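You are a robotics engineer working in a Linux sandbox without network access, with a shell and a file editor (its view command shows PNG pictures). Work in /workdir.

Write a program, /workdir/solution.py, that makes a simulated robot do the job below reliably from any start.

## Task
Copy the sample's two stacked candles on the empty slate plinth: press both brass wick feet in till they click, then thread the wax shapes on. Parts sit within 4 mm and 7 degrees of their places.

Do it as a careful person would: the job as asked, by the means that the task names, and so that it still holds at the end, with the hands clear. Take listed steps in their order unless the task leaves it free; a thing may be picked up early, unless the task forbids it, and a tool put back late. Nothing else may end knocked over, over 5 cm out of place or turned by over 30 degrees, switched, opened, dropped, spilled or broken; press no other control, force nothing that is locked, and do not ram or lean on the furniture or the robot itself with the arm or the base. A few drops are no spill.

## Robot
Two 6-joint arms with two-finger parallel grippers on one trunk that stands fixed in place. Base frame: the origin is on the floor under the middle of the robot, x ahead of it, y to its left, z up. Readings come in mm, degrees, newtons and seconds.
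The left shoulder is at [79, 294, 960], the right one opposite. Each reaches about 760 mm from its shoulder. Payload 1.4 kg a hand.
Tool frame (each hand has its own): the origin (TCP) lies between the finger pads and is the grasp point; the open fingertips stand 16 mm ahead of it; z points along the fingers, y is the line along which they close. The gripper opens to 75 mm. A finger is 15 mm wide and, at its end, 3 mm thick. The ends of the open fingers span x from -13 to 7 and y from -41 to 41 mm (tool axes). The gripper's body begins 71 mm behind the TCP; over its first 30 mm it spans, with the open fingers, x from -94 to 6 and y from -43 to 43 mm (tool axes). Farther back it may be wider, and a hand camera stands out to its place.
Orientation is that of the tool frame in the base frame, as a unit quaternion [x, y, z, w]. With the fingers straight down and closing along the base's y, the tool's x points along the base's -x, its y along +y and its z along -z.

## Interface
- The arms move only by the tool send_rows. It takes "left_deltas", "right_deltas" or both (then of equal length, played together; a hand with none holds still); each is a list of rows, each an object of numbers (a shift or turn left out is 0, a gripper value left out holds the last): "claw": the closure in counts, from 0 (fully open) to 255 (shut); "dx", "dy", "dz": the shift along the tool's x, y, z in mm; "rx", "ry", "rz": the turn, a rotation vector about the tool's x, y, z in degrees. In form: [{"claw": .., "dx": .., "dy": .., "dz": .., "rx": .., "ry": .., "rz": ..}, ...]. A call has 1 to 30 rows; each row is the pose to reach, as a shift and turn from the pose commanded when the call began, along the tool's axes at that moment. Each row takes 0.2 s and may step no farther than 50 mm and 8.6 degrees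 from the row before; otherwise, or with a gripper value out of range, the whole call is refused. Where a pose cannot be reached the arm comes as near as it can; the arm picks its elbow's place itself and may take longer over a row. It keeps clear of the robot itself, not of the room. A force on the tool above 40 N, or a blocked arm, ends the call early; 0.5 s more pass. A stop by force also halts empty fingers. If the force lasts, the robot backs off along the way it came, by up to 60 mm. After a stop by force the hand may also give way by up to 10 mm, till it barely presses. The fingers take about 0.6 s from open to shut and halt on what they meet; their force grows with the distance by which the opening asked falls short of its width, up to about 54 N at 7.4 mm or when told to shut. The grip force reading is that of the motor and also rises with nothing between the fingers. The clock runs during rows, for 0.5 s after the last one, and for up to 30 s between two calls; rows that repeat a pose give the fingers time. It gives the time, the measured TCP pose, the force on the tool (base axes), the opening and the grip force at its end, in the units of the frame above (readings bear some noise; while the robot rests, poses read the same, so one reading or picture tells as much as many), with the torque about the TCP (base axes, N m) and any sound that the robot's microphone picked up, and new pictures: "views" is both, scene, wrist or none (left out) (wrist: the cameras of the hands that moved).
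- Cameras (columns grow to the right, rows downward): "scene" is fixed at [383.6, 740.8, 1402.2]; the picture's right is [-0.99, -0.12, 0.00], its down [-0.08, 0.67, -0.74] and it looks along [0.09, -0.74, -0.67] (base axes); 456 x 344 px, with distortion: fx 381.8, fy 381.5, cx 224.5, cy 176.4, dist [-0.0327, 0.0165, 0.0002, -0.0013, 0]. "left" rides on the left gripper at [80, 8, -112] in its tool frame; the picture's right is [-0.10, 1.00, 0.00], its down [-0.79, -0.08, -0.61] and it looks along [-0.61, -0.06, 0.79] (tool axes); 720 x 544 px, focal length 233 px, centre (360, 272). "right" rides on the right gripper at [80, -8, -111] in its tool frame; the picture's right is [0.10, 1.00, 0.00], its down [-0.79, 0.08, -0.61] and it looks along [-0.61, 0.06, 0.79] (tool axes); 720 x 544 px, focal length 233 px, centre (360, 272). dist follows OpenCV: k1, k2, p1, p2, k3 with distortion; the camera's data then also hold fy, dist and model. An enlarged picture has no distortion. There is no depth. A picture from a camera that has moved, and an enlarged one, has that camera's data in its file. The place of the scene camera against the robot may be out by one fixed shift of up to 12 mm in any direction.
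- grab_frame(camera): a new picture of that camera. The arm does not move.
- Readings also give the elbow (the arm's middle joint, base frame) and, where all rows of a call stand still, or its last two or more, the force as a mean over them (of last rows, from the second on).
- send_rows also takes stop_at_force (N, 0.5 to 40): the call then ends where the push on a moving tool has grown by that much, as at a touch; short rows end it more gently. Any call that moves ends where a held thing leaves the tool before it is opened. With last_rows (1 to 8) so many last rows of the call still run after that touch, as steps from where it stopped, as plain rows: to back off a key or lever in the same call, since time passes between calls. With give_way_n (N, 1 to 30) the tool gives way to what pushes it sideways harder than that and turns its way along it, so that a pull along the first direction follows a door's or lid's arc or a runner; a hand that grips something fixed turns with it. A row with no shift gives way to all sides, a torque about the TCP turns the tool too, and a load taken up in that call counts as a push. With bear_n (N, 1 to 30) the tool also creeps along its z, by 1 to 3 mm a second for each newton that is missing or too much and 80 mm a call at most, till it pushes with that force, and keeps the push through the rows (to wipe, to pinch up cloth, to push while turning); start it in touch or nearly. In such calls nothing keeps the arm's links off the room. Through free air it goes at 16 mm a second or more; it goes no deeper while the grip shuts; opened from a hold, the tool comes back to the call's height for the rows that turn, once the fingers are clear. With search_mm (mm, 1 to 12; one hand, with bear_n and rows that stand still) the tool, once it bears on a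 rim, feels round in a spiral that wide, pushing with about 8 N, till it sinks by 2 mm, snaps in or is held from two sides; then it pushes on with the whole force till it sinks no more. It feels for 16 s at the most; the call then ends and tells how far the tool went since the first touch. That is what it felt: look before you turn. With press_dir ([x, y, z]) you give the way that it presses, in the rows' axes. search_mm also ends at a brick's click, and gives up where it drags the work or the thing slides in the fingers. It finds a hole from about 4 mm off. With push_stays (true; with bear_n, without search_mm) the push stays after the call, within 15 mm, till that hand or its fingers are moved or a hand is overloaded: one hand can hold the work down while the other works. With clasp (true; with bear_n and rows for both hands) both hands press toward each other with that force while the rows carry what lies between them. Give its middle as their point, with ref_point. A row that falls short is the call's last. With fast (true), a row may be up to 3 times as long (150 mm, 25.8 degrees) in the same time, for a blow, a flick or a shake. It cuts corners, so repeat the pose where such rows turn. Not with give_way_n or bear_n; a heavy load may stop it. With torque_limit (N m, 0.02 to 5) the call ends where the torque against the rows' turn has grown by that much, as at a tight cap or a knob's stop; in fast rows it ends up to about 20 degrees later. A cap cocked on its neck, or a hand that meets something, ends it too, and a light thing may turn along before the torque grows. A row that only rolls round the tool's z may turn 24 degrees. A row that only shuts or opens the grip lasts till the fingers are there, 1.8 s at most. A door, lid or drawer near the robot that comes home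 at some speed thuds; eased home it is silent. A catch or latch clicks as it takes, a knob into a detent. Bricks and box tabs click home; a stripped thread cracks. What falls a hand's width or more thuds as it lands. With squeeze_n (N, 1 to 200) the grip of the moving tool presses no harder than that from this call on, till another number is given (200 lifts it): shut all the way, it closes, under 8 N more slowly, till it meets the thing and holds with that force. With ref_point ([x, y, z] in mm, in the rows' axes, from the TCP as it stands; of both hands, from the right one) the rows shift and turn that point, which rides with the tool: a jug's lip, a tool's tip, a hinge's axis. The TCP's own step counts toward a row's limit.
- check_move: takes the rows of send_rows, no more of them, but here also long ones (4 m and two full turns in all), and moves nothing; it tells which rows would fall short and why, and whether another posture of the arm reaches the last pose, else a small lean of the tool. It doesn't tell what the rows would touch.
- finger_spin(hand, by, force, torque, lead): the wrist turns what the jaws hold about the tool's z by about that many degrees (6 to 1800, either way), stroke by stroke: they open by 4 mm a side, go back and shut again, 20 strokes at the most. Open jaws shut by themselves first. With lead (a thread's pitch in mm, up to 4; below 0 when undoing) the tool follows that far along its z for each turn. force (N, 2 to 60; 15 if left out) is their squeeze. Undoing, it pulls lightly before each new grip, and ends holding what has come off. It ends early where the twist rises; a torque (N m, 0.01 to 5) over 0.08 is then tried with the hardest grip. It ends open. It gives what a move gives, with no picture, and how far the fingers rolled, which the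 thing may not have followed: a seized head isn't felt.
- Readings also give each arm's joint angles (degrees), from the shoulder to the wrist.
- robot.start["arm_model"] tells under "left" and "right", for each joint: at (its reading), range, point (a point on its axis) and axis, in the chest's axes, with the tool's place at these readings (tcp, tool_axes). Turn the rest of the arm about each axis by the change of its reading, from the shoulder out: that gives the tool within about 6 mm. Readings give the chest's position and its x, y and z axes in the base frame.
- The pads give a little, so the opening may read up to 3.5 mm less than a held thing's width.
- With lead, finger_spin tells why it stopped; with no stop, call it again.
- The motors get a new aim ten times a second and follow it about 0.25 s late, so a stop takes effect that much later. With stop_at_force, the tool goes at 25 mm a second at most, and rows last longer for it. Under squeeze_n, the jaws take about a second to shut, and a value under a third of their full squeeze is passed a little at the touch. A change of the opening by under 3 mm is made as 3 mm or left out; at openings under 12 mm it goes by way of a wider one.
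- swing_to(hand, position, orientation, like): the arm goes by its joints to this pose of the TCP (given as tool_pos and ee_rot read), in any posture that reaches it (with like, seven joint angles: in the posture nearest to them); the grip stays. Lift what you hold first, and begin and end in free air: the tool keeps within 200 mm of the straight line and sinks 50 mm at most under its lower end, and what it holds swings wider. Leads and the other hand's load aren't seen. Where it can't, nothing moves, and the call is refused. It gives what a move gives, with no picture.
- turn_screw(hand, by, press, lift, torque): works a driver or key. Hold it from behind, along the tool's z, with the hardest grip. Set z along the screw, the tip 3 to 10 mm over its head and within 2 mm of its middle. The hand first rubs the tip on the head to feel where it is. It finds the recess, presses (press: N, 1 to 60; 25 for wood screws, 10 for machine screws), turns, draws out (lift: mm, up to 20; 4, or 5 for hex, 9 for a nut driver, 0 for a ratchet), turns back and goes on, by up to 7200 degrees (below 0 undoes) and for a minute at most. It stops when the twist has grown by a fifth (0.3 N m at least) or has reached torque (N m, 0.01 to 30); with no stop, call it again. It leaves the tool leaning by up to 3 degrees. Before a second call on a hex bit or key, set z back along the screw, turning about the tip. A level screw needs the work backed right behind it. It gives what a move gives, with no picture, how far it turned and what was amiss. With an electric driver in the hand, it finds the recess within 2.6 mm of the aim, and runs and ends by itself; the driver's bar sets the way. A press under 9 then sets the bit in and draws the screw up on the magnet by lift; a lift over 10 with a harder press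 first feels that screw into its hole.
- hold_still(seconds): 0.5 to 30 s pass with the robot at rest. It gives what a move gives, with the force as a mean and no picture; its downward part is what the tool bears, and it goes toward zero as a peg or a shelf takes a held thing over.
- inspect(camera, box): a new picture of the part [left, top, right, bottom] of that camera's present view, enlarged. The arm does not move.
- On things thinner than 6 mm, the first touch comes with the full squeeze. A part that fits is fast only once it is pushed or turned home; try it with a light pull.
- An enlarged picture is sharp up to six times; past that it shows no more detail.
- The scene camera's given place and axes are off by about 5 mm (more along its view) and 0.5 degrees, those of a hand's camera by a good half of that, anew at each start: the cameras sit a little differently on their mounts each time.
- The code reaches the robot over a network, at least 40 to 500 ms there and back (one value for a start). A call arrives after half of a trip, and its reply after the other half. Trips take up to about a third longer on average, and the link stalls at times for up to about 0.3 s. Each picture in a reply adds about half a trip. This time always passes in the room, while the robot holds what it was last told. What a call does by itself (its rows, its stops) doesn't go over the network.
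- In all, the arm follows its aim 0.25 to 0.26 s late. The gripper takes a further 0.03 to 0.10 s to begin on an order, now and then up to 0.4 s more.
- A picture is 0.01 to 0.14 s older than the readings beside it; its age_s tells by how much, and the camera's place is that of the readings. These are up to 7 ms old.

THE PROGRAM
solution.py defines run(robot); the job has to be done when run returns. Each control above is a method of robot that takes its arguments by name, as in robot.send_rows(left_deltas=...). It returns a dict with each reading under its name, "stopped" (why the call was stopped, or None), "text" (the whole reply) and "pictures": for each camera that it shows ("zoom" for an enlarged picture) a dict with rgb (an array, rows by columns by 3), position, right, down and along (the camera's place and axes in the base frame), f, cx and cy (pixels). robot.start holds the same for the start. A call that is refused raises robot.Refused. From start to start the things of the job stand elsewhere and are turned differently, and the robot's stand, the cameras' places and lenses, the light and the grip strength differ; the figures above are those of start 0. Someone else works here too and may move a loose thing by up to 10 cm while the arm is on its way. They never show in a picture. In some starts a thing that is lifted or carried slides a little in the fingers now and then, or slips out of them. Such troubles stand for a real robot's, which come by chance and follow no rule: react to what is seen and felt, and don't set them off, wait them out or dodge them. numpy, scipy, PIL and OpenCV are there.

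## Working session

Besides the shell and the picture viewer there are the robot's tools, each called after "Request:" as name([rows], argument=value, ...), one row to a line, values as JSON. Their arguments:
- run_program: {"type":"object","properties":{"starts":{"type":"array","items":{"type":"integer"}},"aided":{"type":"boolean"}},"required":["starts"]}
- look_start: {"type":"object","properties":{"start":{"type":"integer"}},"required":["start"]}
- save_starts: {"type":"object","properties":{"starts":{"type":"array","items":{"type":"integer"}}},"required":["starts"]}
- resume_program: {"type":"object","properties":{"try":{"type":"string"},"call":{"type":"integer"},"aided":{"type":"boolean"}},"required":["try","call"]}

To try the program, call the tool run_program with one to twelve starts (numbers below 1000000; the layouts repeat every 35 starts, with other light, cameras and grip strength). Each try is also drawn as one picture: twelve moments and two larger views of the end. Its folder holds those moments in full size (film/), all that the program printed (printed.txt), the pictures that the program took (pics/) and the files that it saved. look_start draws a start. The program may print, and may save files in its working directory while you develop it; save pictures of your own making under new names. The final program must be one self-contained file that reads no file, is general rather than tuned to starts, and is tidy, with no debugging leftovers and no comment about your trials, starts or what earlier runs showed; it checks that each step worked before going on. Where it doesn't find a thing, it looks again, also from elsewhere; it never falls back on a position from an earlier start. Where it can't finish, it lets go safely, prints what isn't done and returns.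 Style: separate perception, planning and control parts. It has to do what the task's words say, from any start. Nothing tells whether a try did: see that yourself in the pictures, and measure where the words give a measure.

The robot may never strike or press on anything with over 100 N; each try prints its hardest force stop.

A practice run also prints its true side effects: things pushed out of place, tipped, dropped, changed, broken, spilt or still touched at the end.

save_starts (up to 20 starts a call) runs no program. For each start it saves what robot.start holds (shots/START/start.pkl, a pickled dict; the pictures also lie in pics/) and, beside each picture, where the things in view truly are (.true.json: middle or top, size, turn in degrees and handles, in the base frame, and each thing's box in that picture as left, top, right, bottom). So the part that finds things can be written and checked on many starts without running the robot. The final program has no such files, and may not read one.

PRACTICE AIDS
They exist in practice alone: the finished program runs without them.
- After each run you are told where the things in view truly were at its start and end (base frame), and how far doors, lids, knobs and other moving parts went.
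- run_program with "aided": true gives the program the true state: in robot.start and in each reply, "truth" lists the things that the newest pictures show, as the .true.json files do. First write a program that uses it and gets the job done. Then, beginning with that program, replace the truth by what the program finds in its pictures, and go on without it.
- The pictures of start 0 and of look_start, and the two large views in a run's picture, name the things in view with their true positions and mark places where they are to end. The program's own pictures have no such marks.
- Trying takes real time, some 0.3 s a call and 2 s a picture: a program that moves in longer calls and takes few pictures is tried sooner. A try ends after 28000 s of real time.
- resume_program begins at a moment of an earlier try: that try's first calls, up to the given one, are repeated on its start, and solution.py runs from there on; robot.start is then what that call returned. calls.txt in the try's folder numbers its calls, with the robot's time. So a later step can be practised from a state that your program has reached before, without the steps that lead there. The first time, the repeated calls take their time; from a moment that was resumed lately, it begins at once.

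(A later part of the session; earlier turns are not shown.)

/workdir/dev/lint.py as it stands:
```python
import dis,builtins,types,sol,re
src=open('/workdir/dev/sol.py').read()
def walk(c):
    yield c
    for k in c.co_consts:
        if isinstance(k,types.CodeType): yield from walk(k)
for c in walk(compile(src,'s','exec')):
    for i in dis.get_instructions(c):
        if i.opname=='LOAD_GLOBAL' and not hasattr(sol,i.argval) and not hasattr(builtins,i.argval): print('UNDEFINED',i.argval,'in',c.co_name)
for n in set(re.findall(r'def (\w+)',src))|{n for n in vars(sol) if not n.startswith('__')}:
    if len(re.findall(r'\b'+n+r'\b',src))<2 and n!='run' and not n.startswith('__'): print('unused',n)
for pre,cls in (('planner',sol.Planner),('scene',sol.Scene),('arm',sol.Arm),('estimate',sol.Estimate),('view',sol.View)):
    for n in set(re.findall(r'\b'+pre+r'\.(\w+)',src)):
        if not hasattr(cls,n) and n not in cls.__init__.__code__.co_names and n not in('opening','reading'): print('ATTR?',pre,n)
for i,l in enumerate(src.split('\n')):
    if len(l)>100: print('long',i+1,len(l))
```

Request:
run_program(starts=[94,95,96,97,99,100,101,102,103,104], aided=true)

```text
start 94: the program ran to its end; ended at 844 s after 383 calls; force stops 0; side effects: none; picture: runs/038_start94/film.png
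truly, at the start (base frame, mm): empty slate plinth middle [448.0, 43.0, 750.0], turned -85.0 degrees; red wax disc middle [645.0, -76.0, 748.0], turned 64.0 degrees; cream wax rosette middle [520.0, 278.0, 749.0], turned -120.0 degrees; green wax saucer middle [439.0, -373.0, 751.0], turned 61.0 degrees; yellow wax disc middle [660.0, 446.0, 748.0], turned -85.0 degrees; pink wax rosette middle [338.0, -32.0, 749.0], turned -114.0 degrees; blue wax cone middle [520.0, 206.0, 753.0], turned 155.0 degrees; teal wax disc middle [296.0, 206.0, 748.0], turned -133.0 degrees; orange wax ball middle [564.0, -62.0, 755.0], turned -100.0 degrees; purple wax rosette middle [460.0, -144.0, 749.0], turned -108.0 degrees; cream wax saucer middle [562.0, 114.0, 751.0], turned 51.0 degrees; red wax ball middle [510.0, -237.0, 755.0], turned -111.0 degrees; footed wick middle [493.0, 377.0, 811.0], turned -178.0 degrees; footed wick middle [546.0, -146.0, 811.0], turned -45.0 degrees; finished sample middle [741.0, 193.0, 818.0], turned -77.0 degrees
truly, at the end (base frame, mm): empty slate plinth middle [448.0, 43.0, 750.0], turned -85.0 degrees; red wax disc middle [645.0, -76.0, 748.0], turned 64.0 degrees; cream wax rosette middle [520.0, 280.0, 749.0], turned -120.0 degrees; green wax saucer middle [439.0, -373.0, 751.0], turned 61.0 degrees; yellow wax disc middle [660.0, 446.0, 748.0], turned -85.0 degrees; pink wax rosette middle [338.0, -32.0, 749.0], turned -114.0 degrees; blue wax cone middle [523.0, 240.0, 753.0], turned 129.0 degrees; teal wax disc middle [296.0, 206.0, 748.0], turned -133.0 degrees; orange wax ball middle [564.0, -62.0, 755.0], turned -100.0 degrees; purple wax rosette middle [460.0, -144.0, 749.0], turned -108.0 degrees; cream wax saucer middle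 [557.0, 109.0, 751.0], turned 55.0 degrees; red wax ball middle [510.0, -237.0, 755.0], turned -111.0 degrees; footed wick middle [443.0, 95.0, 826.0], turned 136.0 degrees; footed wick middle [546.0, -146.0, 811.0], turned -45.0 degrees
Trying again: dropped.
Not done, as the cream saucer is nowhere to be seen. Not in place: footed wick, red disc, yellow disc, teal disc, cream rosette, pink rosette, purple rosette, green saucer, cream saucer, orange ball, red ball, blue cone.
RESULT BAD red disc [ 201.5 -170.8  -29. ] tilt 0; cream ros

start 95: the program ran to its end; ended at 1087 s after 590 calls; force stops 0; side effects: none; picture: runs/038_start95/film.png
truly, at the start (base frame, mm): empty slate plinth middle [309.0, -12.0, 750.0], turned -140.0 degrees; red wax disc middle [467.0, -146.0, 748.0], turned 91.0 degrees; cream wax rosette middle [379.0, 148.0, 749.0], turned -75.0 degrees; green wax saucer middle [548.0, -87.0, 751.0], turned -85.0 degrees; yellow wax disc middle [253.0, 310.0, 748.0], turned 72.0 degrees; pink wax rosette middle [305.0, -186.0, 749.0], turned -105.0 degrees; blue wax cone middle [454.0, -58.0, 753.0], turned 19.0 degrees; teal wax disc middle [522.0, 202.0, 748.0], turned 124.0 degrees; orange wax ball middle [436.0, -331.0, 755.0], turned -33.0 degrees; purple wax rosette middle [387.0, -198.0, 749.0], turned -118.0 degrees; cream wax saucer middle [549.0, -3.0, 751.0], turned -96.0 degrees; red wax ball middle [309.0, -273.0, 755.0], turned 76.0 degrees; footed wick middle [355.0, 229.0, 811.0], turned -92.0 degrees; footed wick middle [258.0, -376.0, 811.0], turned -39.0 degrees; sample sign middle [682.0, -178.0, 766.0], turned -128.0 degrees
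truly, at the end (base frame, mm): empty slate plinth middle [309.0, -13.0, 750.0], turned -140.0 degrees; red wax disc middle [349.0, 20.0, 777.0], turned -20.0 degrees; cream wax rosette middle [349.0, 22.0, 794.0], turned -5.0 degrees; green wax saucer middle [348.0, 20.0, 814.0], turned -55.0 degrees; yellow wax disc middle [349.0, 21.0, 833.0], turned 102.0 degrees; pink wax rosette middle [348.0, 21.0, 850.0], turned -141.0 degrees; blue wax cone middle [348.0, 21.0, 872.0], turned 39.0 degrees; teal wax disc middle [269.0, -46.0, 777.0], turned -156.0 degrees; orange wax ball middle [269.0, -46.0, 800.0], turned -63.0 degrees; purple wax rosette middle [269.0, -46.0, 824.0], turned 175.0 degrees; cream wax saucer middle [268.0, -46.0, 844.0], turned -135.0 degrees; red wax ball middle [268.0, -46.0, 870.0], turned 166.0 degrees; footed wick middle [349.0, 21.0, 826.0], turned -80.0 degrees; footed wick middle [269.0, -46.0, 826.0], turned -138.0 degrees
Trying again: dropped.
Trying again: dropped.
Trying again: the red disc is not where it was.
Trying again: the red disc is not where it was.
Trying again: dropped.
Trying again: dropped.
Trying again: the pink rosette is not where it was.
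RESULT OK [0, -1, 0] calls 590 t 1087.0 cpu 61

start 96: the program ran to its end; ended at 382 s after 195 calls; force stops 0; side effects: none; picture: runs/038_start96/film.png
truly, at the start (base frame, mm): empty slate plinth middle [444.0, -168.0, 750.0], turned -2.0 degrees; red wax disc middle [582.0, -310.0, 748.0], turned -168.0 degrees; cream wax rosette middle [344.0, 36.0, 749.0], turned -85.0 degrees; green wax saucer middle [563.0, -526.0, 751.0], turned -143.0 degrees; yellow wax disc middle [557.0, 179.0, 748.0], turned -155.0 degrees; pink wax rosette middle [344.0, -290.0, 749.0], turned -96.0 degrees; blue wax cone middle [413.0, -45.0, 753.0], turned 64.0 degrees; teal wax disc middle [611.0, -3.0, 748.0], turned 28.0 degrees; orange wax ball middle [447.0, -436.0, 755.0], turned -55.0 degrees; purple wax rosette middle [474.0, -283.0, 749.0], turned -62.0 degrees; cream wax saucer middle [428.0, 266.0, 751.0], turned 96.0 degrees; red wax ball middle [520.0, -403.0, 755.0], turned -154.0 degrees; footed wick middle [374.0, 171.0, 811.0], turned 83.0 degrees; footed wick middle [598.0, -228.0, 811.0], turned -116.0 degrees
truly, at the end (base frame, mm): empty slate plinth middle [444.0, -168.0, 750.0], turned -2.0 degrees; red wax disc middle [582.0, -310.0, 748.0], turned -168.0 degrees; cream wax rosette middle [344.0, 36.0, 749.0], turned -85.0 degrees; green wax saucer middle [563.0, -526.0, 751.0], turned -143.0 degrees; yellow wax disc middle [557.0, 179.0, 748.0], turned -155.0 degrees; pink wax rosette middle [344.0, -290.0, 749.0], turned -96.0 degrees; blue wax cone middle [413.0, -45.0, 753.0], turned 64.0 degrees; teal wax disc middle [611.0, -3.0, 748.0], turned 28.0 degrees; orange wax ball middle [447.0, -436.0, 755.0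], turned -55.0 degrees; purple wax rosette middle [474.0, -283.0, 749.0], turned -62.0 degrees; cream wax saucer middle [428.0, 266.0, 751.0], turned 96.0 degrees; red wax ball middle [520.0, -403.0, 755.0], turned -154.0 degrees; footed wick middle [392.0, -167.0, 826.0], turned 58.0 degrees; footed wick middle [632.0, -207.0, 762.0], turned -83.0 degrees
Trying again: dropped.
Trying again: dropped.
Trying again: the footed wick is not where it was.
Trying again: the footed wick is not where it was.
Trying again: the footed wick is not where it was.
Trying again: the footed wick is not where it was.
Trying again: the footed wick is not where it was.
Trying again: the footed wick is not where it was.
Trying again: the footed wick is not where it was.
Trying again: the footed wick is not where it was.
Trying again: the footed wick is not where it was.
Trying again: the footed wick is not where it was.
Trying again: the footed wick is not where it was.
Not done, as the footed wick could not be brought to its place. Not in place: footed wick, red disc, yellow disc, teal disc, cream rosette, pink rosette, purple rosette, green saucer, cream saucer, orange ball, red ball, blue cone.
RESULT BAD red disc [ 190.  -143.8  -29. ] tilt 0; cream ros

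start 97: the program ran to its end; ended at 1168 s after 533 calls; force stops 0; side effects: none; picture: runs/038_start97/film.png
truly, at the start (base frame, mm): empty slate plinth middle [371.0, 34.0, 750.0], turned -177.0 degrees; red wax disc middle [577.0, -161.0, 748.0], turned -103.0 degrees; cream wax rosette middle [345.0, 198.0, 749.0], turned -63.0 degrees; green wax saucer middle [440.0, -423.0, 751.0], turned 98.0 degrees; yellow wax disc middle [435.0, 189.0, 748.0], turned 132.0 degrees; pink wax rosette middle [344.0, -82.0, 749.0], turned -69.0 degrees; blue wax cone middle [282.0, 299.0, 753.0], turned -96.0 degrees; teal wax disc middle [471.0, 294.0, 748.0], turned 80.0 degrees; orange wax ball middle [489.0, -277.0, 755.0], turned 57.0 degrees; purple wax rosette middle [416.0, -95.0, 749.0], turned -93.0 degrees; cream wax saucer middle [560.0, 0.0, 751.0], turned 71.0 degrees; red wax ball middle [292.0, -166.0, 755.0], turned 82.0 degrees; footed wick middle [494.0, -74.0, 811.0], turned 10.0 degrees; footed wick middle [404.0, -177.0, 811.0], turned -169.0 degrees
truly, at the end (base frame, mm): empty slate plinth middle [371.0, 34.0, 750.0], turned -177.0 degrees; red wax disc middle [423.0, 36.0, 777.0], turned -77.0 degrees; cream wax rosette middle [340.0, 199.0, 749.0], turned -64.0 degrees; green wax saucer middle [423.0, 36.0, 796.0], turned -152.0 degrees; yellow wax disc middle [435.0, 189.0, 748.0], turned 132.0 degrees; pink wax rosette middle [344.0, -82.0, 749.0], turned -69.0 degrees; blue wax cone middle [282.0, 299.0, 753.0], turned -96.0 degrees; teal wax disc middle [318.0, 31.0, 777.0], turned -141.0 degrees; orange wax ball middle [320.0, 31.0, 800.0], turned 135.0 degrees; purple wax rosette middle [416.0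, -95.0, 749.0], turned -93.0 degrees; cream wax saucer middle [560.0, 0.0, 751.0], turned 71.0 degrees; red wax ball middle [292.0, -166.0, 755.0], turned 82.0 degrees; footed wick middle [423.0, 37.0, 826.0], turned 9.0 degrees; footed wick middle [319.0, 31.0, 826.0], turned -107.0 degrees
Trying again: dropped.
Trying again: stopped in row 6 (left hand): the held thing left the tool; the commanded pose is now the measured one.
Trying again: stopped in row 5 (left hand): the held thing left the tool; the commanded pose is now the measured one.
The cream rosette may not be turned as in the sample.
Not done, as the green saucer is nowhere to be seen. Not in place: yellow disc, pink rosette, purple rosette, green saucer, cream saucer, red ball, blue cone.
RESULT BAD cream rosette [-82.9 162.3 -45. ] tilt 0; green s

start 99: the program ran to its end; ended at 547 s after 204 calls; force stops 0; side effects: none; picture: runs/038_start99/film.png
truly, at the start (base frame, mm): empty slate plinth middle [431.0, -92.0, 750.0], turned 85.0 degrees; red wax disc middle [377.0, -535.0, 748.0], turned 63.0 degrees; cream wax rosette middle [346.0, 117.0, 749.0], turned -68.0 degrees; green wax saucer middle [560.0, -231.0, 751.0], turned 116.0 degrees; yellow wax disc middle [362.0, 255.0, 748.0], turned 59.0 degrees; pink wax rosette middle [367.0, -246.0, 749.0], turned -70.0 degrees; blue wax cone middle [639.0, 130.0, 753.0], turned 90.0 degrees; teal wax disc middle [323.0, 0.0, 748.0], turned -32.0 degrees; orange wax ball middle [589.0, -404.0, 755.0], turned 70.0 degrees; purple wax rosette middle [475.0, -256.0, 749.0], turned -76.0 degrees; cream wax saucer middle [564.0, -44.0, 751.0], turned 30.0 degrees; red wax ball middle [390.0, -320.0, 755.0], turned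 -143.0 degrees; footed wick middle [480.0, 178.0, 811.0], turned -34.0 degrees; footed wick middle [548.0, 65.0, 811.0], turned -61.0 degrees
truly, at the end (base frame, mm): empty slate plinth middle [431.0, -92.0, 750.0], turned 85.0 degrees; red wax disc middle [377.0, -535.0, 748.0], turned 63.0 degrees; cream wax rosette middle [346.0, 117.0, 749.0], turned -68.0 degrees; green wax saucer middle [560.0, -231.0, 751.0], turned 116.0 degrees; yellow wax disc middle [362.0, 255.0, 748.0], turned 59.0 degrees; pink wax rosette middle [367.0, -246.0, 749.0], turned -70.0 degrees; blue wax cone middle [639.0, 130.0, 753.0], turned 90.0 degrees; teal wax disc middle [323.0, 0.0, 748.0], turned -32.0 degrees; orange wax ball middle [589.0, -404.0, 755.0], turned 70.0 degrees; purple wax rosette middle [475.0, -256.0, 749.0], turned -76.0 degrees; cream wax saucer middle [564.0, -44.0, 751.0], turned 30.0 degrees; red wax ball middle [390.0, -320.0, 755.0], turned -143.0 degrees; footed wick middle [411.0, -14.0, 762.0], turned -26.0 degrees; footed wick middle [427.0, -144.0, 826.0], turned -147.0 degrees
Trying again: dropped.
Trying again: dropped.
Trying again: no hand can take the footed wick as it seems to lie.
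Trying again: no hand can take the footed wick as it seems to lie.
Trying again: no hand can take the footed wick as it seems to lie.
Trying again: no hand can take the footed wick as it seems to lie.
Trying again: the footed wick is not where it was.
Trying again: no hand can take the footed wick as it seems to lie.
Trying again: no hand can take the footed wick as it seems to lie.
Trying again: no hand can take the footed wick as it seems to lie.
Trying again: no hand can take the footed wick as it seems to lie.
Trying again: no hand can take the footed wick as it seems to lie.
Trying again: no hand can take the footed wick as it seems to lie.
Not done, as the footed wick could not be brought to its place. Not in place: footed wick, red disc, yellow disc, teal disc, cream rosette, pink rosette, purple rosette, green saucer, cream saucer, orange ball, red ball, blue cone.
RESULT BAD red disc [ -49.5 -391.2  -29. ] tilt 0; cream ros

start 100: the program ran to its end; ended at 1085 s after 575 calls; force stops 0; side effects: none; picture: runs/038_start100/film.png
truly, at the start (base frame, mm): empty slate plinth middle [296.0, 209.0, 750.0], turned -179.0 degrees; red wax disc middle [260.0, -232.0, 748.0], turned 169.0 degrees; cream wax rosette middle [272.0, 322.0, 749.0], turned -104.0 degrees; green wax saucer middle [458.0, -305.0, 751.0], turned -133.0 degrees; yellow wax disc middle [205.0, 449.0, 748.0], turned 84.0 degrees; pink wax rosette middle [252.0, 9.0, 749.0], turned -107.0 degrees; blue wax cone middle [383.0, 310.0, 753.0], turned -73.0 degrees; teal wax disc middle [508.0, 65.0, 748.0], turned -164.0 degrees; orange wax ball middle [546.0, -172.0, 755.0], turned 82.0 degrees; purple wax rosette middle [379.0, -81.0, 749.0], turned -113.0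 degrees; cream wax saucer middle [309.0, 412.0, 751.0], turned 17.0 degrees; red wax ball middle [269.0, -143.0, 755.0], turned 100.0 degrees; footed wick middle [376.0, 94.0, 811.0], turned 25.0 degrees; footed wick middle [538.0, -41.0, 811.0], turned -106.0 degrees; finished sample middle [660.0, 263.0, 818.0], turned -106.0 degrees
truly, at the end (base frame, mm): empty slate plinth middle [296.0, 209.0, 750.0], turned -179.0 degrees; red wax disc middle [348.0, 210.0, 777.0], turned 179.0 degrees; cream wax rosette middle [348.0, 211.0, 794.0], turned -111.0 degrees; green wax saucer middle [347.0, 209.0, 814.0], turned -37.0 degrees; yellow wax disc middle [348.0, 209.0, 833.0], turned 133.0 degrees; pink wax rosette middle [348.0, 211.0, 850.0], turned -134.0 degrees; blue wax cone middle [348.0, 209.0, 872.0], turned -163.0 degrees; teal wax disc middle [244.0, 208.0, 777.0], turned 56.0 degrees; orange wax ball middle [244.0, 208.0, 800.0], turned 162.0 degrees; purple wax rosette middle [244.0, 208.0, 824.0], turned -67.0 degrees; cream wax saucer middle [244.0, 208.0, 844.0], turned -73.0 degrees; red wax ball middle [244.0, 208.0, 870.0], turned 73.0 degrees; footed wick middle [348.0, 210.0, 826.0], turned 71.0 degrees; footed wick middle [244.0, 208.0, 826.0], turned -45.0 degrees
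Trying again: dropped.
Trying again: dropped.
Trying again: dropped.
Trying again: the red ball is not where it was.
Trying again: dropped.
RESULT OK [0, 0, 0] calls 575 t 1084.3 cpu 50

start 101: the program ran to its end; ended at 945 s after 383 calls; force stops 0; side effects: sc orange ball on the floor; picture: runs/038_start101/film.png
truly, at the start (base frame, mm): empty slate plinth middle [590.0, 28.0, 750.0], turned -22.0 degrees; red wax disc middle [609.0, -420.0, 748.0], turned -48.0 degrees; cream wax rosette middle [383.0, 120.0, 749.0], turned -97.0 degrees; green wax saucer middle [500.0, -445.0, 751.0], turned 147.0 degrees; yellow wax disc middle [392.0, 250.0, 748.0], turned 165.0 degrees; pink wax rosette middle [414.0, -247.0, 749.0], turned -101.0 degrees; blue wax cone middle [380.0, -8.0, 753.0], turned 77.0 degrees; teal wax disc middle [636.0, 339.0, 748.0], turned -6.0 degrees; orange wax ball middle [486.0, -128.0, 755.0], turned -7.0 degrees; purple wax rosette middle [522.0, -196.0, 749.0], turned -85.0 degrees; cream wax saucer middle [518.0, 260.0, 751.0], turned 177.0 degrees; red wax ball middle [416.0, -149.0, 755.0], turned -100.0 degrees; footed wick middle [673.0, 190.0, 811.0], turned -169.0 degrees; footed wick middle [662.0, -130.0, 811.0], turned -99.0 degrees
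truly, at the end (base frame, mm): empty slate plinth middle [589.0, 28.0, 750.0], turned -22.0 degrees; red wax disc middle [541.0, 47.0, 777.0], turned 12.0 degrees; cream wax rosette middle [541.0, 48.0, 794.0], turned 46.0 degrees; green wax saucer middle [500.0, -445.0, 751.0], turned 147.0 degrees; yellow wax disc middle [392.0, 250.0, 748.0], turned 165.0 degrees; pink wax rosette middle [410.0, -248.0, 749.0], turned -102.0 degrees; blue wax cone middle [380.0, -8.0, 753.0], turned 77.0 degrees; teal wax disc middle [637.0, 9.0, 777.0], turned 43.0 degrees; orange wax ball middle [-698.0, -744.0, 19.0], turned 139.0 degrees; purple wax rosette middle [513.0, -233.0, 749.0], turned -98.0 degrees; cream wax saucer middle [518.0, 260.0, 751.0], turned 177.0 degrees; red wax ball middle [416.0, -149.0, 755.0], turned -100.0 degrees; footed wick middle [541.0, 47.0, 826.0], turned 174.0 degrees; footed wick middle [637.0, 8.0, 826.0], turned -106.0 degrees
Trying again: dropped.
Trying again: dropped.
Trying again: dropped.
Not done, as the orange ball is nowhere to be seen. Not in place: yellow disc, pink rosette, purple rosette, green saucer, cream saucer, orange ball, red ball, blue cone.
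RESULT BAD green saucer [ -40.8 -492.5  -63. ] tilt 0; yello

start 102: the program ran to its end; ended at 912 s after 512 calls; force stops 0; side effects: none; picture: runs/038_start102/film.png
truly, at the start (base frame, mm): empty slate plinth middle [429.0, 38.0, 750.0], turned -93.0 degrees; red wax disc middle [324.0, 34.0, 748.0], turned 78.0 degrees; cream wax rosette middle [379.0, 212.0, 749.0], turned -90.0 degrees; green wax saucer middle [532.0, 36.0, 751.0], turned -166.0 degrees; yellow wax disc middle [438.0, 334.0, 748.0], turned 155.0 degrees; pink wax rosette middle [293.0, -105.0, 749.0], turned -55.0 degrees; blue wax cone middle [572.0, 163.0, 753.0], turned 9.0 degrees; teal wax disc middle [494.0, 461.0, 748.0], turned -80.0 degrees; orange wax ball middle [327.0, -197.0, 755.0], turned -99.0 degrees; purple wax rosette middle [494.0, -141.0, 749.0], turned -79.0 degrees; cream wax saucer middle [493.0, 231.0, 751.0], turned -65.0 degrees; red wax ball middle [406.0, -214.0, 755.0], turned 31.0 degrees; footed wick middle [307.0, 169.0, 811.0], turned -157.0 degrees; footed wick middle [539.0, -42.0, 811.0], turned -79.0 degrees
truly, at the end (base frame, mm): empty slate plinth middle [429.0, 38.0, 750.0], turned -93.0 degrees; red wax disc middle [431.0, 91.0, 777.0], turned -124.0 degrees; cream wax rosette middle [431.0, 91.0, 794.0], turned -3.0 degrees; green wax saucer middle [431.0, 91.0, 814.0], turned -166.0 degrees; yellow wax disc middle [431.0, 90.0, 833.0], turned 134.0 degrees; pink wax rosette middle [431.0, 90.0, 850.0], turned 44.0 degrees; blue wax cone middle [431.0, 91.0, 872.0], turned -29.0 degrees; teal wax disc middle [426.0, -14.0, 777.0], turned 180.0 degrees; orange wax ball middle [426.0, -13.0, 800.0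], turned -49.0 degrees; purple wax rosette middle [426.0, -14.0, 824.0], turned -70.0 degrees; cream wax saucer middle [426.0, -13.0, 844.0], turned -97.0 degrees; red wax ball middle [426.0, -13.0, 870.0], turned 60.0 degrees; footed wick middle [431.0, 90.0, 826.0], turned -151.0 degrees; footed wick middle [426.0, -13.0, 826.0], turned -114.0 degrees
Trying again: dropped.
Trying again: dropped.
RESULT OK [0, 2, 0] calls 512 t 911.4 cpu 39

start 103: the program ran to its end; ended at 1053 s after 612 calls; force stops 0; side effects: none; picture: runs/038_start103/film.png
truly, at the start (base frame, mm): empty slate plinth middle [371.0, 63.0, 750.0], turned -28.0 degrees; red wax disc middle [278.0, -178.0, 748.0], turned 4.0 degrees; cream wax rosette middle [242.0, 207.0, 749.0], turned -130.0 degrees; green wax saucer middle [329.0, -263.0, 751.0], turned 96.0 degrees; yellow wax disc middle [428.0, 326.0, 748.0], turned -47.0 degrees; pink wax rosette middle [294.0, -91.0, 749.0], turned -73.0 degrees; blue wax cone middle [373.0, 230.0, 753.0], turned 124.0 degrees; teal wax disc middle [545.0, 187.0, 748.0], turned -97.0 degrees; orange wax ball middle [540.0, -59.0, 755.0], turned -58.0 degrees; purple wax rosette middle [375.0, -92.0, 749.0], turned -79.0 degrees; cream wax saucer middle [534.0, 76.0, 751.0], turned -87.0 degrees; red wax ball middle [297.0, -357.0, 755.0], turned 120.0 degrees; footed wick middle [295.0, 417.0, 811.0], turned 134.0 degrees; footed wick middle [448.0, -90.0, 811.0], turned 153.0 degrees; finished sample middle [666.0, 113.0, 818.0], turned -88.0 degrees; sample sign middle [642.0, -167.0, 766.0], turned -60.0 degrees
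truly, at the end (base frame, mm): empty slate plinth middle [371.0, 63.0, 750.0], turned -29.0 degrees; red wax disc middle [325.0, 89.0, 777.0], turned -106.0 degrees; cream wax rosette middle [326.0, 88.0, 794.0], turned 106.0 degrees; green wax saucer middle [325.0, 87.0, 814.0], turned -92.0 degrees; yellow wax disc middle [325.0, 88.0, 833.0], turned -167.0 degrees; pink wax rosette middle [326.0, 89.0, 850.0], turned -73.0 degrees; blue wax cone middle [326.0, 88.0, 872.0], turned 95.0 degrees; teal wax disc middle [417.0, 39.0, 777.0], turned -141.0 degrees; orange wax ball middle [417.0, 38.0, 800.0], turned -48.0 degrees; purple wax rosette middle [417.0, 37.0, 824.0], turned -118.0 degrees; cream wax saucer middle [416.0, 39.0, 844.0], turned -107.0 degrees; red wax ball middle [417.0, 39.0, 870.0], turned 60.0 degrees; footed wick middle [326.0, 88.0, 826.0], turned -84.0 degrees; footed wick middle [417.0, 38.0, 826.0], turned 122.0 degrees
Trying again: dropped.
Trying again: dropped.
Trying again: the footed wick is not in the hand.
Trying again: stopped in row 17 (right hand): the held thing left the tool; the commanded pose is now the measured one.
Trying again: dropped.
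Trying again: dropped.
RESULT OK [0, 1, 1] calls 612 t 1053.0 cpu 54

start 104: the program ran to its end; ended at 1219 s after 611 calls; force stops 0; side effects: none; picture: runs/038_start104/film.png
truly, at the start (base frame, mm): empty slate plinth middle [463.0, -130.0, 750.0], turned 161.0 degrees; red wax disc middle [549.0, -547.0, 748.0], turned 68.0 degrees; cream wax rosette middle [453.0, 63.0, 749.0], turned -68.0 degrees; green wax saucer middle [698.0, -234.0, 751.0], turned 46.0 degrees; yellow wax disc middle [611.0, 180.0, 748.0], turned -91.0 degrees; pink wax rosette middle [420.0, -282.0, 749.0], turned -108.0 degrees; blue wax cone middle [548.0, 318.0, 753.0], turned -30.0 degrees; teal wax disc middle [688.0, 18.0, 748.0], turned -38.0 degrees; orange wax ball middle [513.0, -284.0, 755.0], turned 111.0 degrees; purple wax rosette middle [582.0, -271.0, 749.0], turned -99.0 degrees; cream wax saucer middle [544.0, 32.0, 751.0], turned 60.0 degrees; red wax ball middle [685.0, -397.0, 755.0], turned -70.0 degrees; footed wick middle [423.0, 223.0, 811.0], turned -7.0 degrees; footed wick middle [669.0, -67.0, 811.0], turned -8.0 degrees
truly, at the end (base frame, mm): empty slate plinth middle [463.0, -130.0, 750.0], turned 161.0 degrees; red wax disc middle [513.0, -148.0, 777.0], turned 117.0 degrees; cream wax rosette middle [513.0, -146.0, 794.0], turned -41.0 degrees; green wax saucer middle [513.0, -148.0, 814.0], turned 18.0 degrees; yellow wax disc middle [512.0, -147.0, 833.0], turned -121.0 degrees; pink wax rosette middle [512.0, -147.0, 850.0], turned -154.0 degrees; blue wax cone middle [512.0, -147.0, 872.0], turned -75.0 degrees; teal wax disc middle [414.0, -112.0, 777.0], turned -78.0 degrees; orange wax ball middle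 [413.0, -112.0, 800.0], turned 95.0 degrees; purple wax rosette middle [414.0, -112.0, 824.0], turned 161.0 degrees; cream wax saucer middle [414.0, -112.0, 844.0], turned 40.0 degrees; red wax ball middle [414.0, -112.0, 870.0], turned -100.0 degrees; footed wick middle [414.0, -113.0, 826.0], turned -29.0 degrees; footed wick middle [512.0, -147.0, 826.0], turned 32.0 degrees
Trying again: dropped.
Trying again: dropped.
Trying again: dropped.
Trying again: dropped.
Trying again: stopped in row 6 (right hand): the held thing left the tool; the commanded pose is now the measured one.
RESULT OK [0, 0, 0] calls 611 t 1218.7 cpu 51
```

```bash
cd /workdir && ls && wc -l src/*.py && cat dev/build.sh && cat dev/d.py && cat dev/w.py
```

```text
__pycache__
a.png
dev
pics
runs
shots
solution.py
solution_036.py
src
src_033
src_035
src_036
start0
   104 src/a_head.py
   208 src/b_robot.py
   333 src/c_vision.py
   161 src/d_filter.py
   425 src/e_scene.py
   456 src/g_plan.py
   179 src/h_control.py
   383 src/j_job.py
  2249 total
#!/bin/bash
# usage: build.sh extra files appended
cd /workdir; cat src/[a-z]_*.py > solution.py; cp solution.py dev/sol.py; for f in "$@"; do cat dev/$f >> solution.py; done; python3 -m py_compile solution.py
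cd dev; python3 lint.py

# dev only: let go of the load now and then, to exercise the recovery
import random as _rd
def _follow(arm,poses,pace=ROW_SHIFT,opening=None,force=0.0,f=Arm.follow):
    job=_G['job'];R=_G.setdefault('rng',_rd.Random(round(job.arms['left'].robot.start['pictures']['left']['f']*1000)+SEED))
    part=job.load;n=_G.get('drops',0)
    if part and n<MOST and len(poses)>9 and part.shape.name in RATE and R.random()<RATE[part.shape.name] and _G.setdefault('dropped',[]).count(part)<1:
        k=R.randrange(max(2,len(poses)//3),len(poses)-4)
        if norm(poses[k+3][:2,3]-job.scene.plinth.position[:2])>NEAR:
            _G['drops']=n+1;_G['dropped'].append(part);_log('PROVOKED',part.name,poses[k+3][:3,3])
            f(arm,poses[:k]);f(arm,poses[k:k+4],opening=arm.opening+9)
            raise Setback('dropped')
    return f(arm,poses,pace,opening,force)
Arm.follow=_follow
SEED,MOST,NEAR=1,4,0
RATE={"wick foot":.9,"ball":.4,"cone":.6,"saucer":.2,"disc":.1,"rosette":.15}


import pickle as _pk, time as _tm, zlib as _zl, traceback as _tb, json as _js
np.set_printoptions(precision=1,suppress=True,linewidth=220)
class _Proxy:
    def __init__(s,r): s.r=r;s.start=r.start;s.Refused=r.Refused;s.n=0;s.t=0;s.truth=None;s.T={}
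    def __getattr__(s,k):
        def f(**a):
            r=getattr(s.r,k)(**a);s.n+=1;s.t=r.get('t',s.t)
            if r.get('pictures'): s.truth=r.get('truth')
            if r.get('heard') or r.get('stopped'): _log('   HEARD',r.get('heard'),r.get('stopped'))
            for l in r['text'].split('\n'):
                if 'out of reach' in l: _log('   TEXT',l)
            return r
        return f
_L=[];_S={};_G={}
def _log(*a): _L.append(f"{_G['p'].n:4d} {_G['p'].t:6.1f} "+' '.join(map(str,a)))
def _tn(t): return t['name'].replace(' wax','').replace(' slate','').replace('finished ','')
def _true(th):
    c=[t for t in _G['p'].truth or [] if _tn(t)==th.name]
    return min(c,key=lambda t:norm(np.array(t['centre'])[:2]-th.position[:2])) if c else None
def _wrap(cls,name,post=None,pre=None):
    f=getattr(cls,name)
    def g(self,*a,**k):
        c=pre(self,*a,**k) if pre else None
        r=f(self,*a,**k)
        if post: post(self,r,c,*a,**k)
        return r
    setattr(cls,name,g)
def _state(sc):
    e=sc.estimate;key=lambda k:k if isinstance(k,str) else sc.things.index(k)
    return _pk.dumps(dict(mounts=e.mounts,slots={key(k):v for k,v in e.slots.items()},mean=e.mean,cov=e.covariance,eye=e.last_eye,wood=sc.wood,votes={key(k):v for k,v in sc.plate_votes.items()},seen=np.packbits(sc.seen),expl=np.packbits(sc.explained),things=[(t.pose,t.state,t.seat) for t in sc.things]))
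def _snap(kind):
    def pre(sc,shot,*a):
        d=dict(kind=kind,side=shot.side,joints=shot.joints.copy(),opening=shot.opening,pic={k:v for k,v in shot.picture.items() if k!='rgb'},truth=shot.truth,state=_state(sc),args=[sc.things.index(x) if isinstance(x,Thing) else x for x in a])
        _S[shot.n,kind]=d;return [(t.state,None if t.pose is None else t.position.copy()) for t in sc.things],_tm.process_time()
    return pre
def _shot(a,r,c,*x,**k): r.n=_G['p'].n;r.truth=_G['p'].truth
def _obs(sc,r,c,shot):
    ch=[f"{t.name}:{s}>{t.state}@{t.position[:2]}" for t,(s,p) in zip(sc.things,c[0]) if s!=t.state or (s=='standing' and norm(p-t.position)>4)]
    _log(f'  look #{shot.n} {shot.side} f{shot.picture["f"]:.0f} n={len(r)}{" P" if sc.plinth in r else ""} {_tm.process_time()-c[1]:.1f}s',*ch)
def _gd(g):
    l=levelled(g);return f"lean {math.degrees(math.asin(l[0,2])):.1f} tcp {l[[0,2],3]} y {invert(g)[1,3]:.1f} roll {math.degrees(g[2,1]):.1f}"
_wrap(Arm,'shot',_shot)
_wrap(Setback,'__init__',lambda s,r,c,m:_log('SETBACK',m))
_wrap(Scene,'observe',_obs,_snap('observe'))
_wrap(Scene,'measure_grip',lambda s,r,c,shot,p,g:_log(f'  grip #{shot.n} w {shot.opening} was',_gd(g),'now',None if r is None else _gd(r)),_snap('grip'))
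_wrap(Scene,'read_sample',lambda s,r,c,shot:_log(f'  read #{shot.n}',r,[p.name for p in sorted(s.wax,key=lambda p:tuple(p.seat))] if r else ''),_snap('read'))
_wrap(Scene,'calibrate_mount',lambda s,r,c,shot:_log('  mount',shot.side,r))
_wrap(Arm,'settle',lambda a,r,c,g,*x,**k:_log('  settle',_G['p'].n-c,(a.pose-g)[:3,3]),lambda *a,**k:_G['p'].n)
_wrap(Arm,'_send',lambda a,*x,**k:_G.setdefault('trace',[]).append(a.pose[:3,3]))
_wrap(Arm,'settle',None,lambda a,g,*x,**k:_G.update(trace=[],goal=g))
_wrap(Blocked,'__init__',lambda *a:_log('  TRACE',*[t-_G['goal'][:3,3] for t in _G['trace']],_G['job'].arm.joints))
_wrap(Arm,'close',lambda a,r,c,*x:_log('  close',a.opening))
_wrap(Job,'height_over',lambda j,r,c,p:_log('  over',(j.arm.pose-p)[:3,3]) if '  over' not in _L[-1] or not _L[-1].startswith(f"{_G['p'].n:4d}") else 0)
_wrap(Job,'let_go',None,lambda j,pos,st:_log('  let go',(j.arm.pose-st.at(pos))[:3,3]))
_wrap(Job,'mount',None,lambda j,p:_log('== ',p.name))
def _hd(s): return round(math.degrees(math.atan2(-s.attitude[0,1],s.attitude[1,1])))
_wrap(Job,'stance_at',lambda j,r,c,s:_log(f'  stance h{_hd(r)} low {r.low:.0f} ease {r.ease:.2f}'))
_wrap(Planner,'resting_place',lambda s,r,c,*a:_log(f'  rest {r[0]} h{_hd(r[1])} tilt {lean_of(r[1].attitude):.0f} ease {r[1].ease:.2f} {_tm.process_time()-c:.1f}s'),lambda *a:_tm.process_time())
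_wrap(Scene,'examine',lambda s,r,c,shot,p,spot:_log(f'  examine #{shot.n} {p.name} at {spot[:2]}',r,p.state,(p.position,round(lean_of(p.pose))) if r else '','true',[(t['centre'],t['tilt']) for t in shot.truth or [] if _tn(t)==p.name]),_snap('examine'))
_wrap(Planner,'inland',lambda s,r,c,sd,st,*a:_log('  inland',s.scene.from_edge([st[:3,3]]),(r[1]-r[0])[:2,3] if r else None))
_wrap(Planner,'next_move',lambda s,r,c,p,*a:r[0] and _log(f'  plan {p.position[:2]} {r[0].side} h{_hd(r[0])} ease {r[0].ease:.2f}',_gd(r[0].grip),'via',r[1],f'{_tm.process_time()-c:.1f}s'),lambda *a:_tm.process_time())
def _fl(j,r,c,pose):
    T=[t for t in _G['p'].truth or [] if 'rosette' in t['name'] and 'sample' not in t['name']]
    t=min(T,key=lambda t:norm(np.array(t['centre'])-apply(pose,9*UP))) if T else None
    _log('  flutes',None if r is None else round(r,1),'true',t and round(math.remainder(t['yaw']-heading_of(pose),22.5),1),t and t['tilt'])
_wrap(Job,'flutes_at',_fl)
_wrap(Planner,'aligned',lambda s,r,c,p,st,f:_log(f'  aligned h{_hd(r)} ease {r.ease:.2f} off {math.remainder(heading_of(r.attitude)+f-heading_of(s.scene.seat_pose(p)),22.5):.0f} seat {p.seat_turn:.1f}'))
_wrap(Planner,'twist',lambda s,r,c,p,a:_log(f'  TWIST {a:.1f} {r.side} h{_hd(r)} low {r.low:.0f} ease {r.ease:.2f}',_gd(r.grip),f'{_tm.process_time()-c:.1f}s'),lambda *a:_tm.process_time())
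_wrap(Job,'__init__',lambda j,*a:_G.update(job=j))
_run=run
_ORDER=(['footed wick','red disc','cream rosette','green saucer','yellow disc','pink rosette','blue cone'],['footed wick','teal disc','orange ball','purple rosette','cream saucer','red ball'])
def _check(p):
    T={}
    for c in ('scene','left','right'):
        for t in p.grab_frame(camera=c).get('truth') or []: T[t['name'],tuple(t['centre'])]=t
        if not T or len([t for t in T.values() if 'sample' not in t['name']])>=14: break
    T=list(T.values());pl=[t for t in T if 'plinth' in t['name']]
    if not pl: return 'no truth'
    P=shift(*pl[0]['centre'][:2],740)@turn(Z,pl[0]['yaw']);bad=[];ys=[];H={f'{c} {s.name}':s.height for c,s in WAX_SHAPES}
    for x,l in zip(SOCKETS,_ORDER):
        z=29
        for n in l:
            w=apply(P,(x,0,z+H[n]/2 if n in H else 86));z+=H.get(n,0)
            c=[(norm(w-t['centre']),t) for t in T if _tn(t)==n]
            if not c: bad.append(n+' unseen');continue
            d,t=min(c,key=lambda c:c[0])
            if d>3 or min(t['tilt'],180-t['tilt'] if 'cone' not in n else 999)>4 or (n not in H and t['centre'][2]>826): bad.append(f"{n} {t['centre']-w} tilt {t['tilt']}")
            if 'rosette' in n:
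                ys.append(round(math.remainder(t['yaw']-pl[0]['yaw'],22.5)))
                if abs(ys[-1])>6: bad.append(n+' turned')
    return f'OK {ys}' if not bad else 'BAD '+'; '.join(bad)
def run(robot):
    p=_G['p']=_Proxy(robot);t0=_tm.process_time()
    try: _run(p)
    except Exception: print(_tb.format_exc()[-150:]);_log(_tb.format_exc())
    m=f'RESULT {_check(p)} calls {p.n} t {p.t} cpu {_tm.process_time()-t0:.0f}';_log(m);print(m[:60])
    open('log.txt','w').write('\n'.join(_L)+'\n');_pk.dump(_S,open('snaps.pkl','wb'))
```

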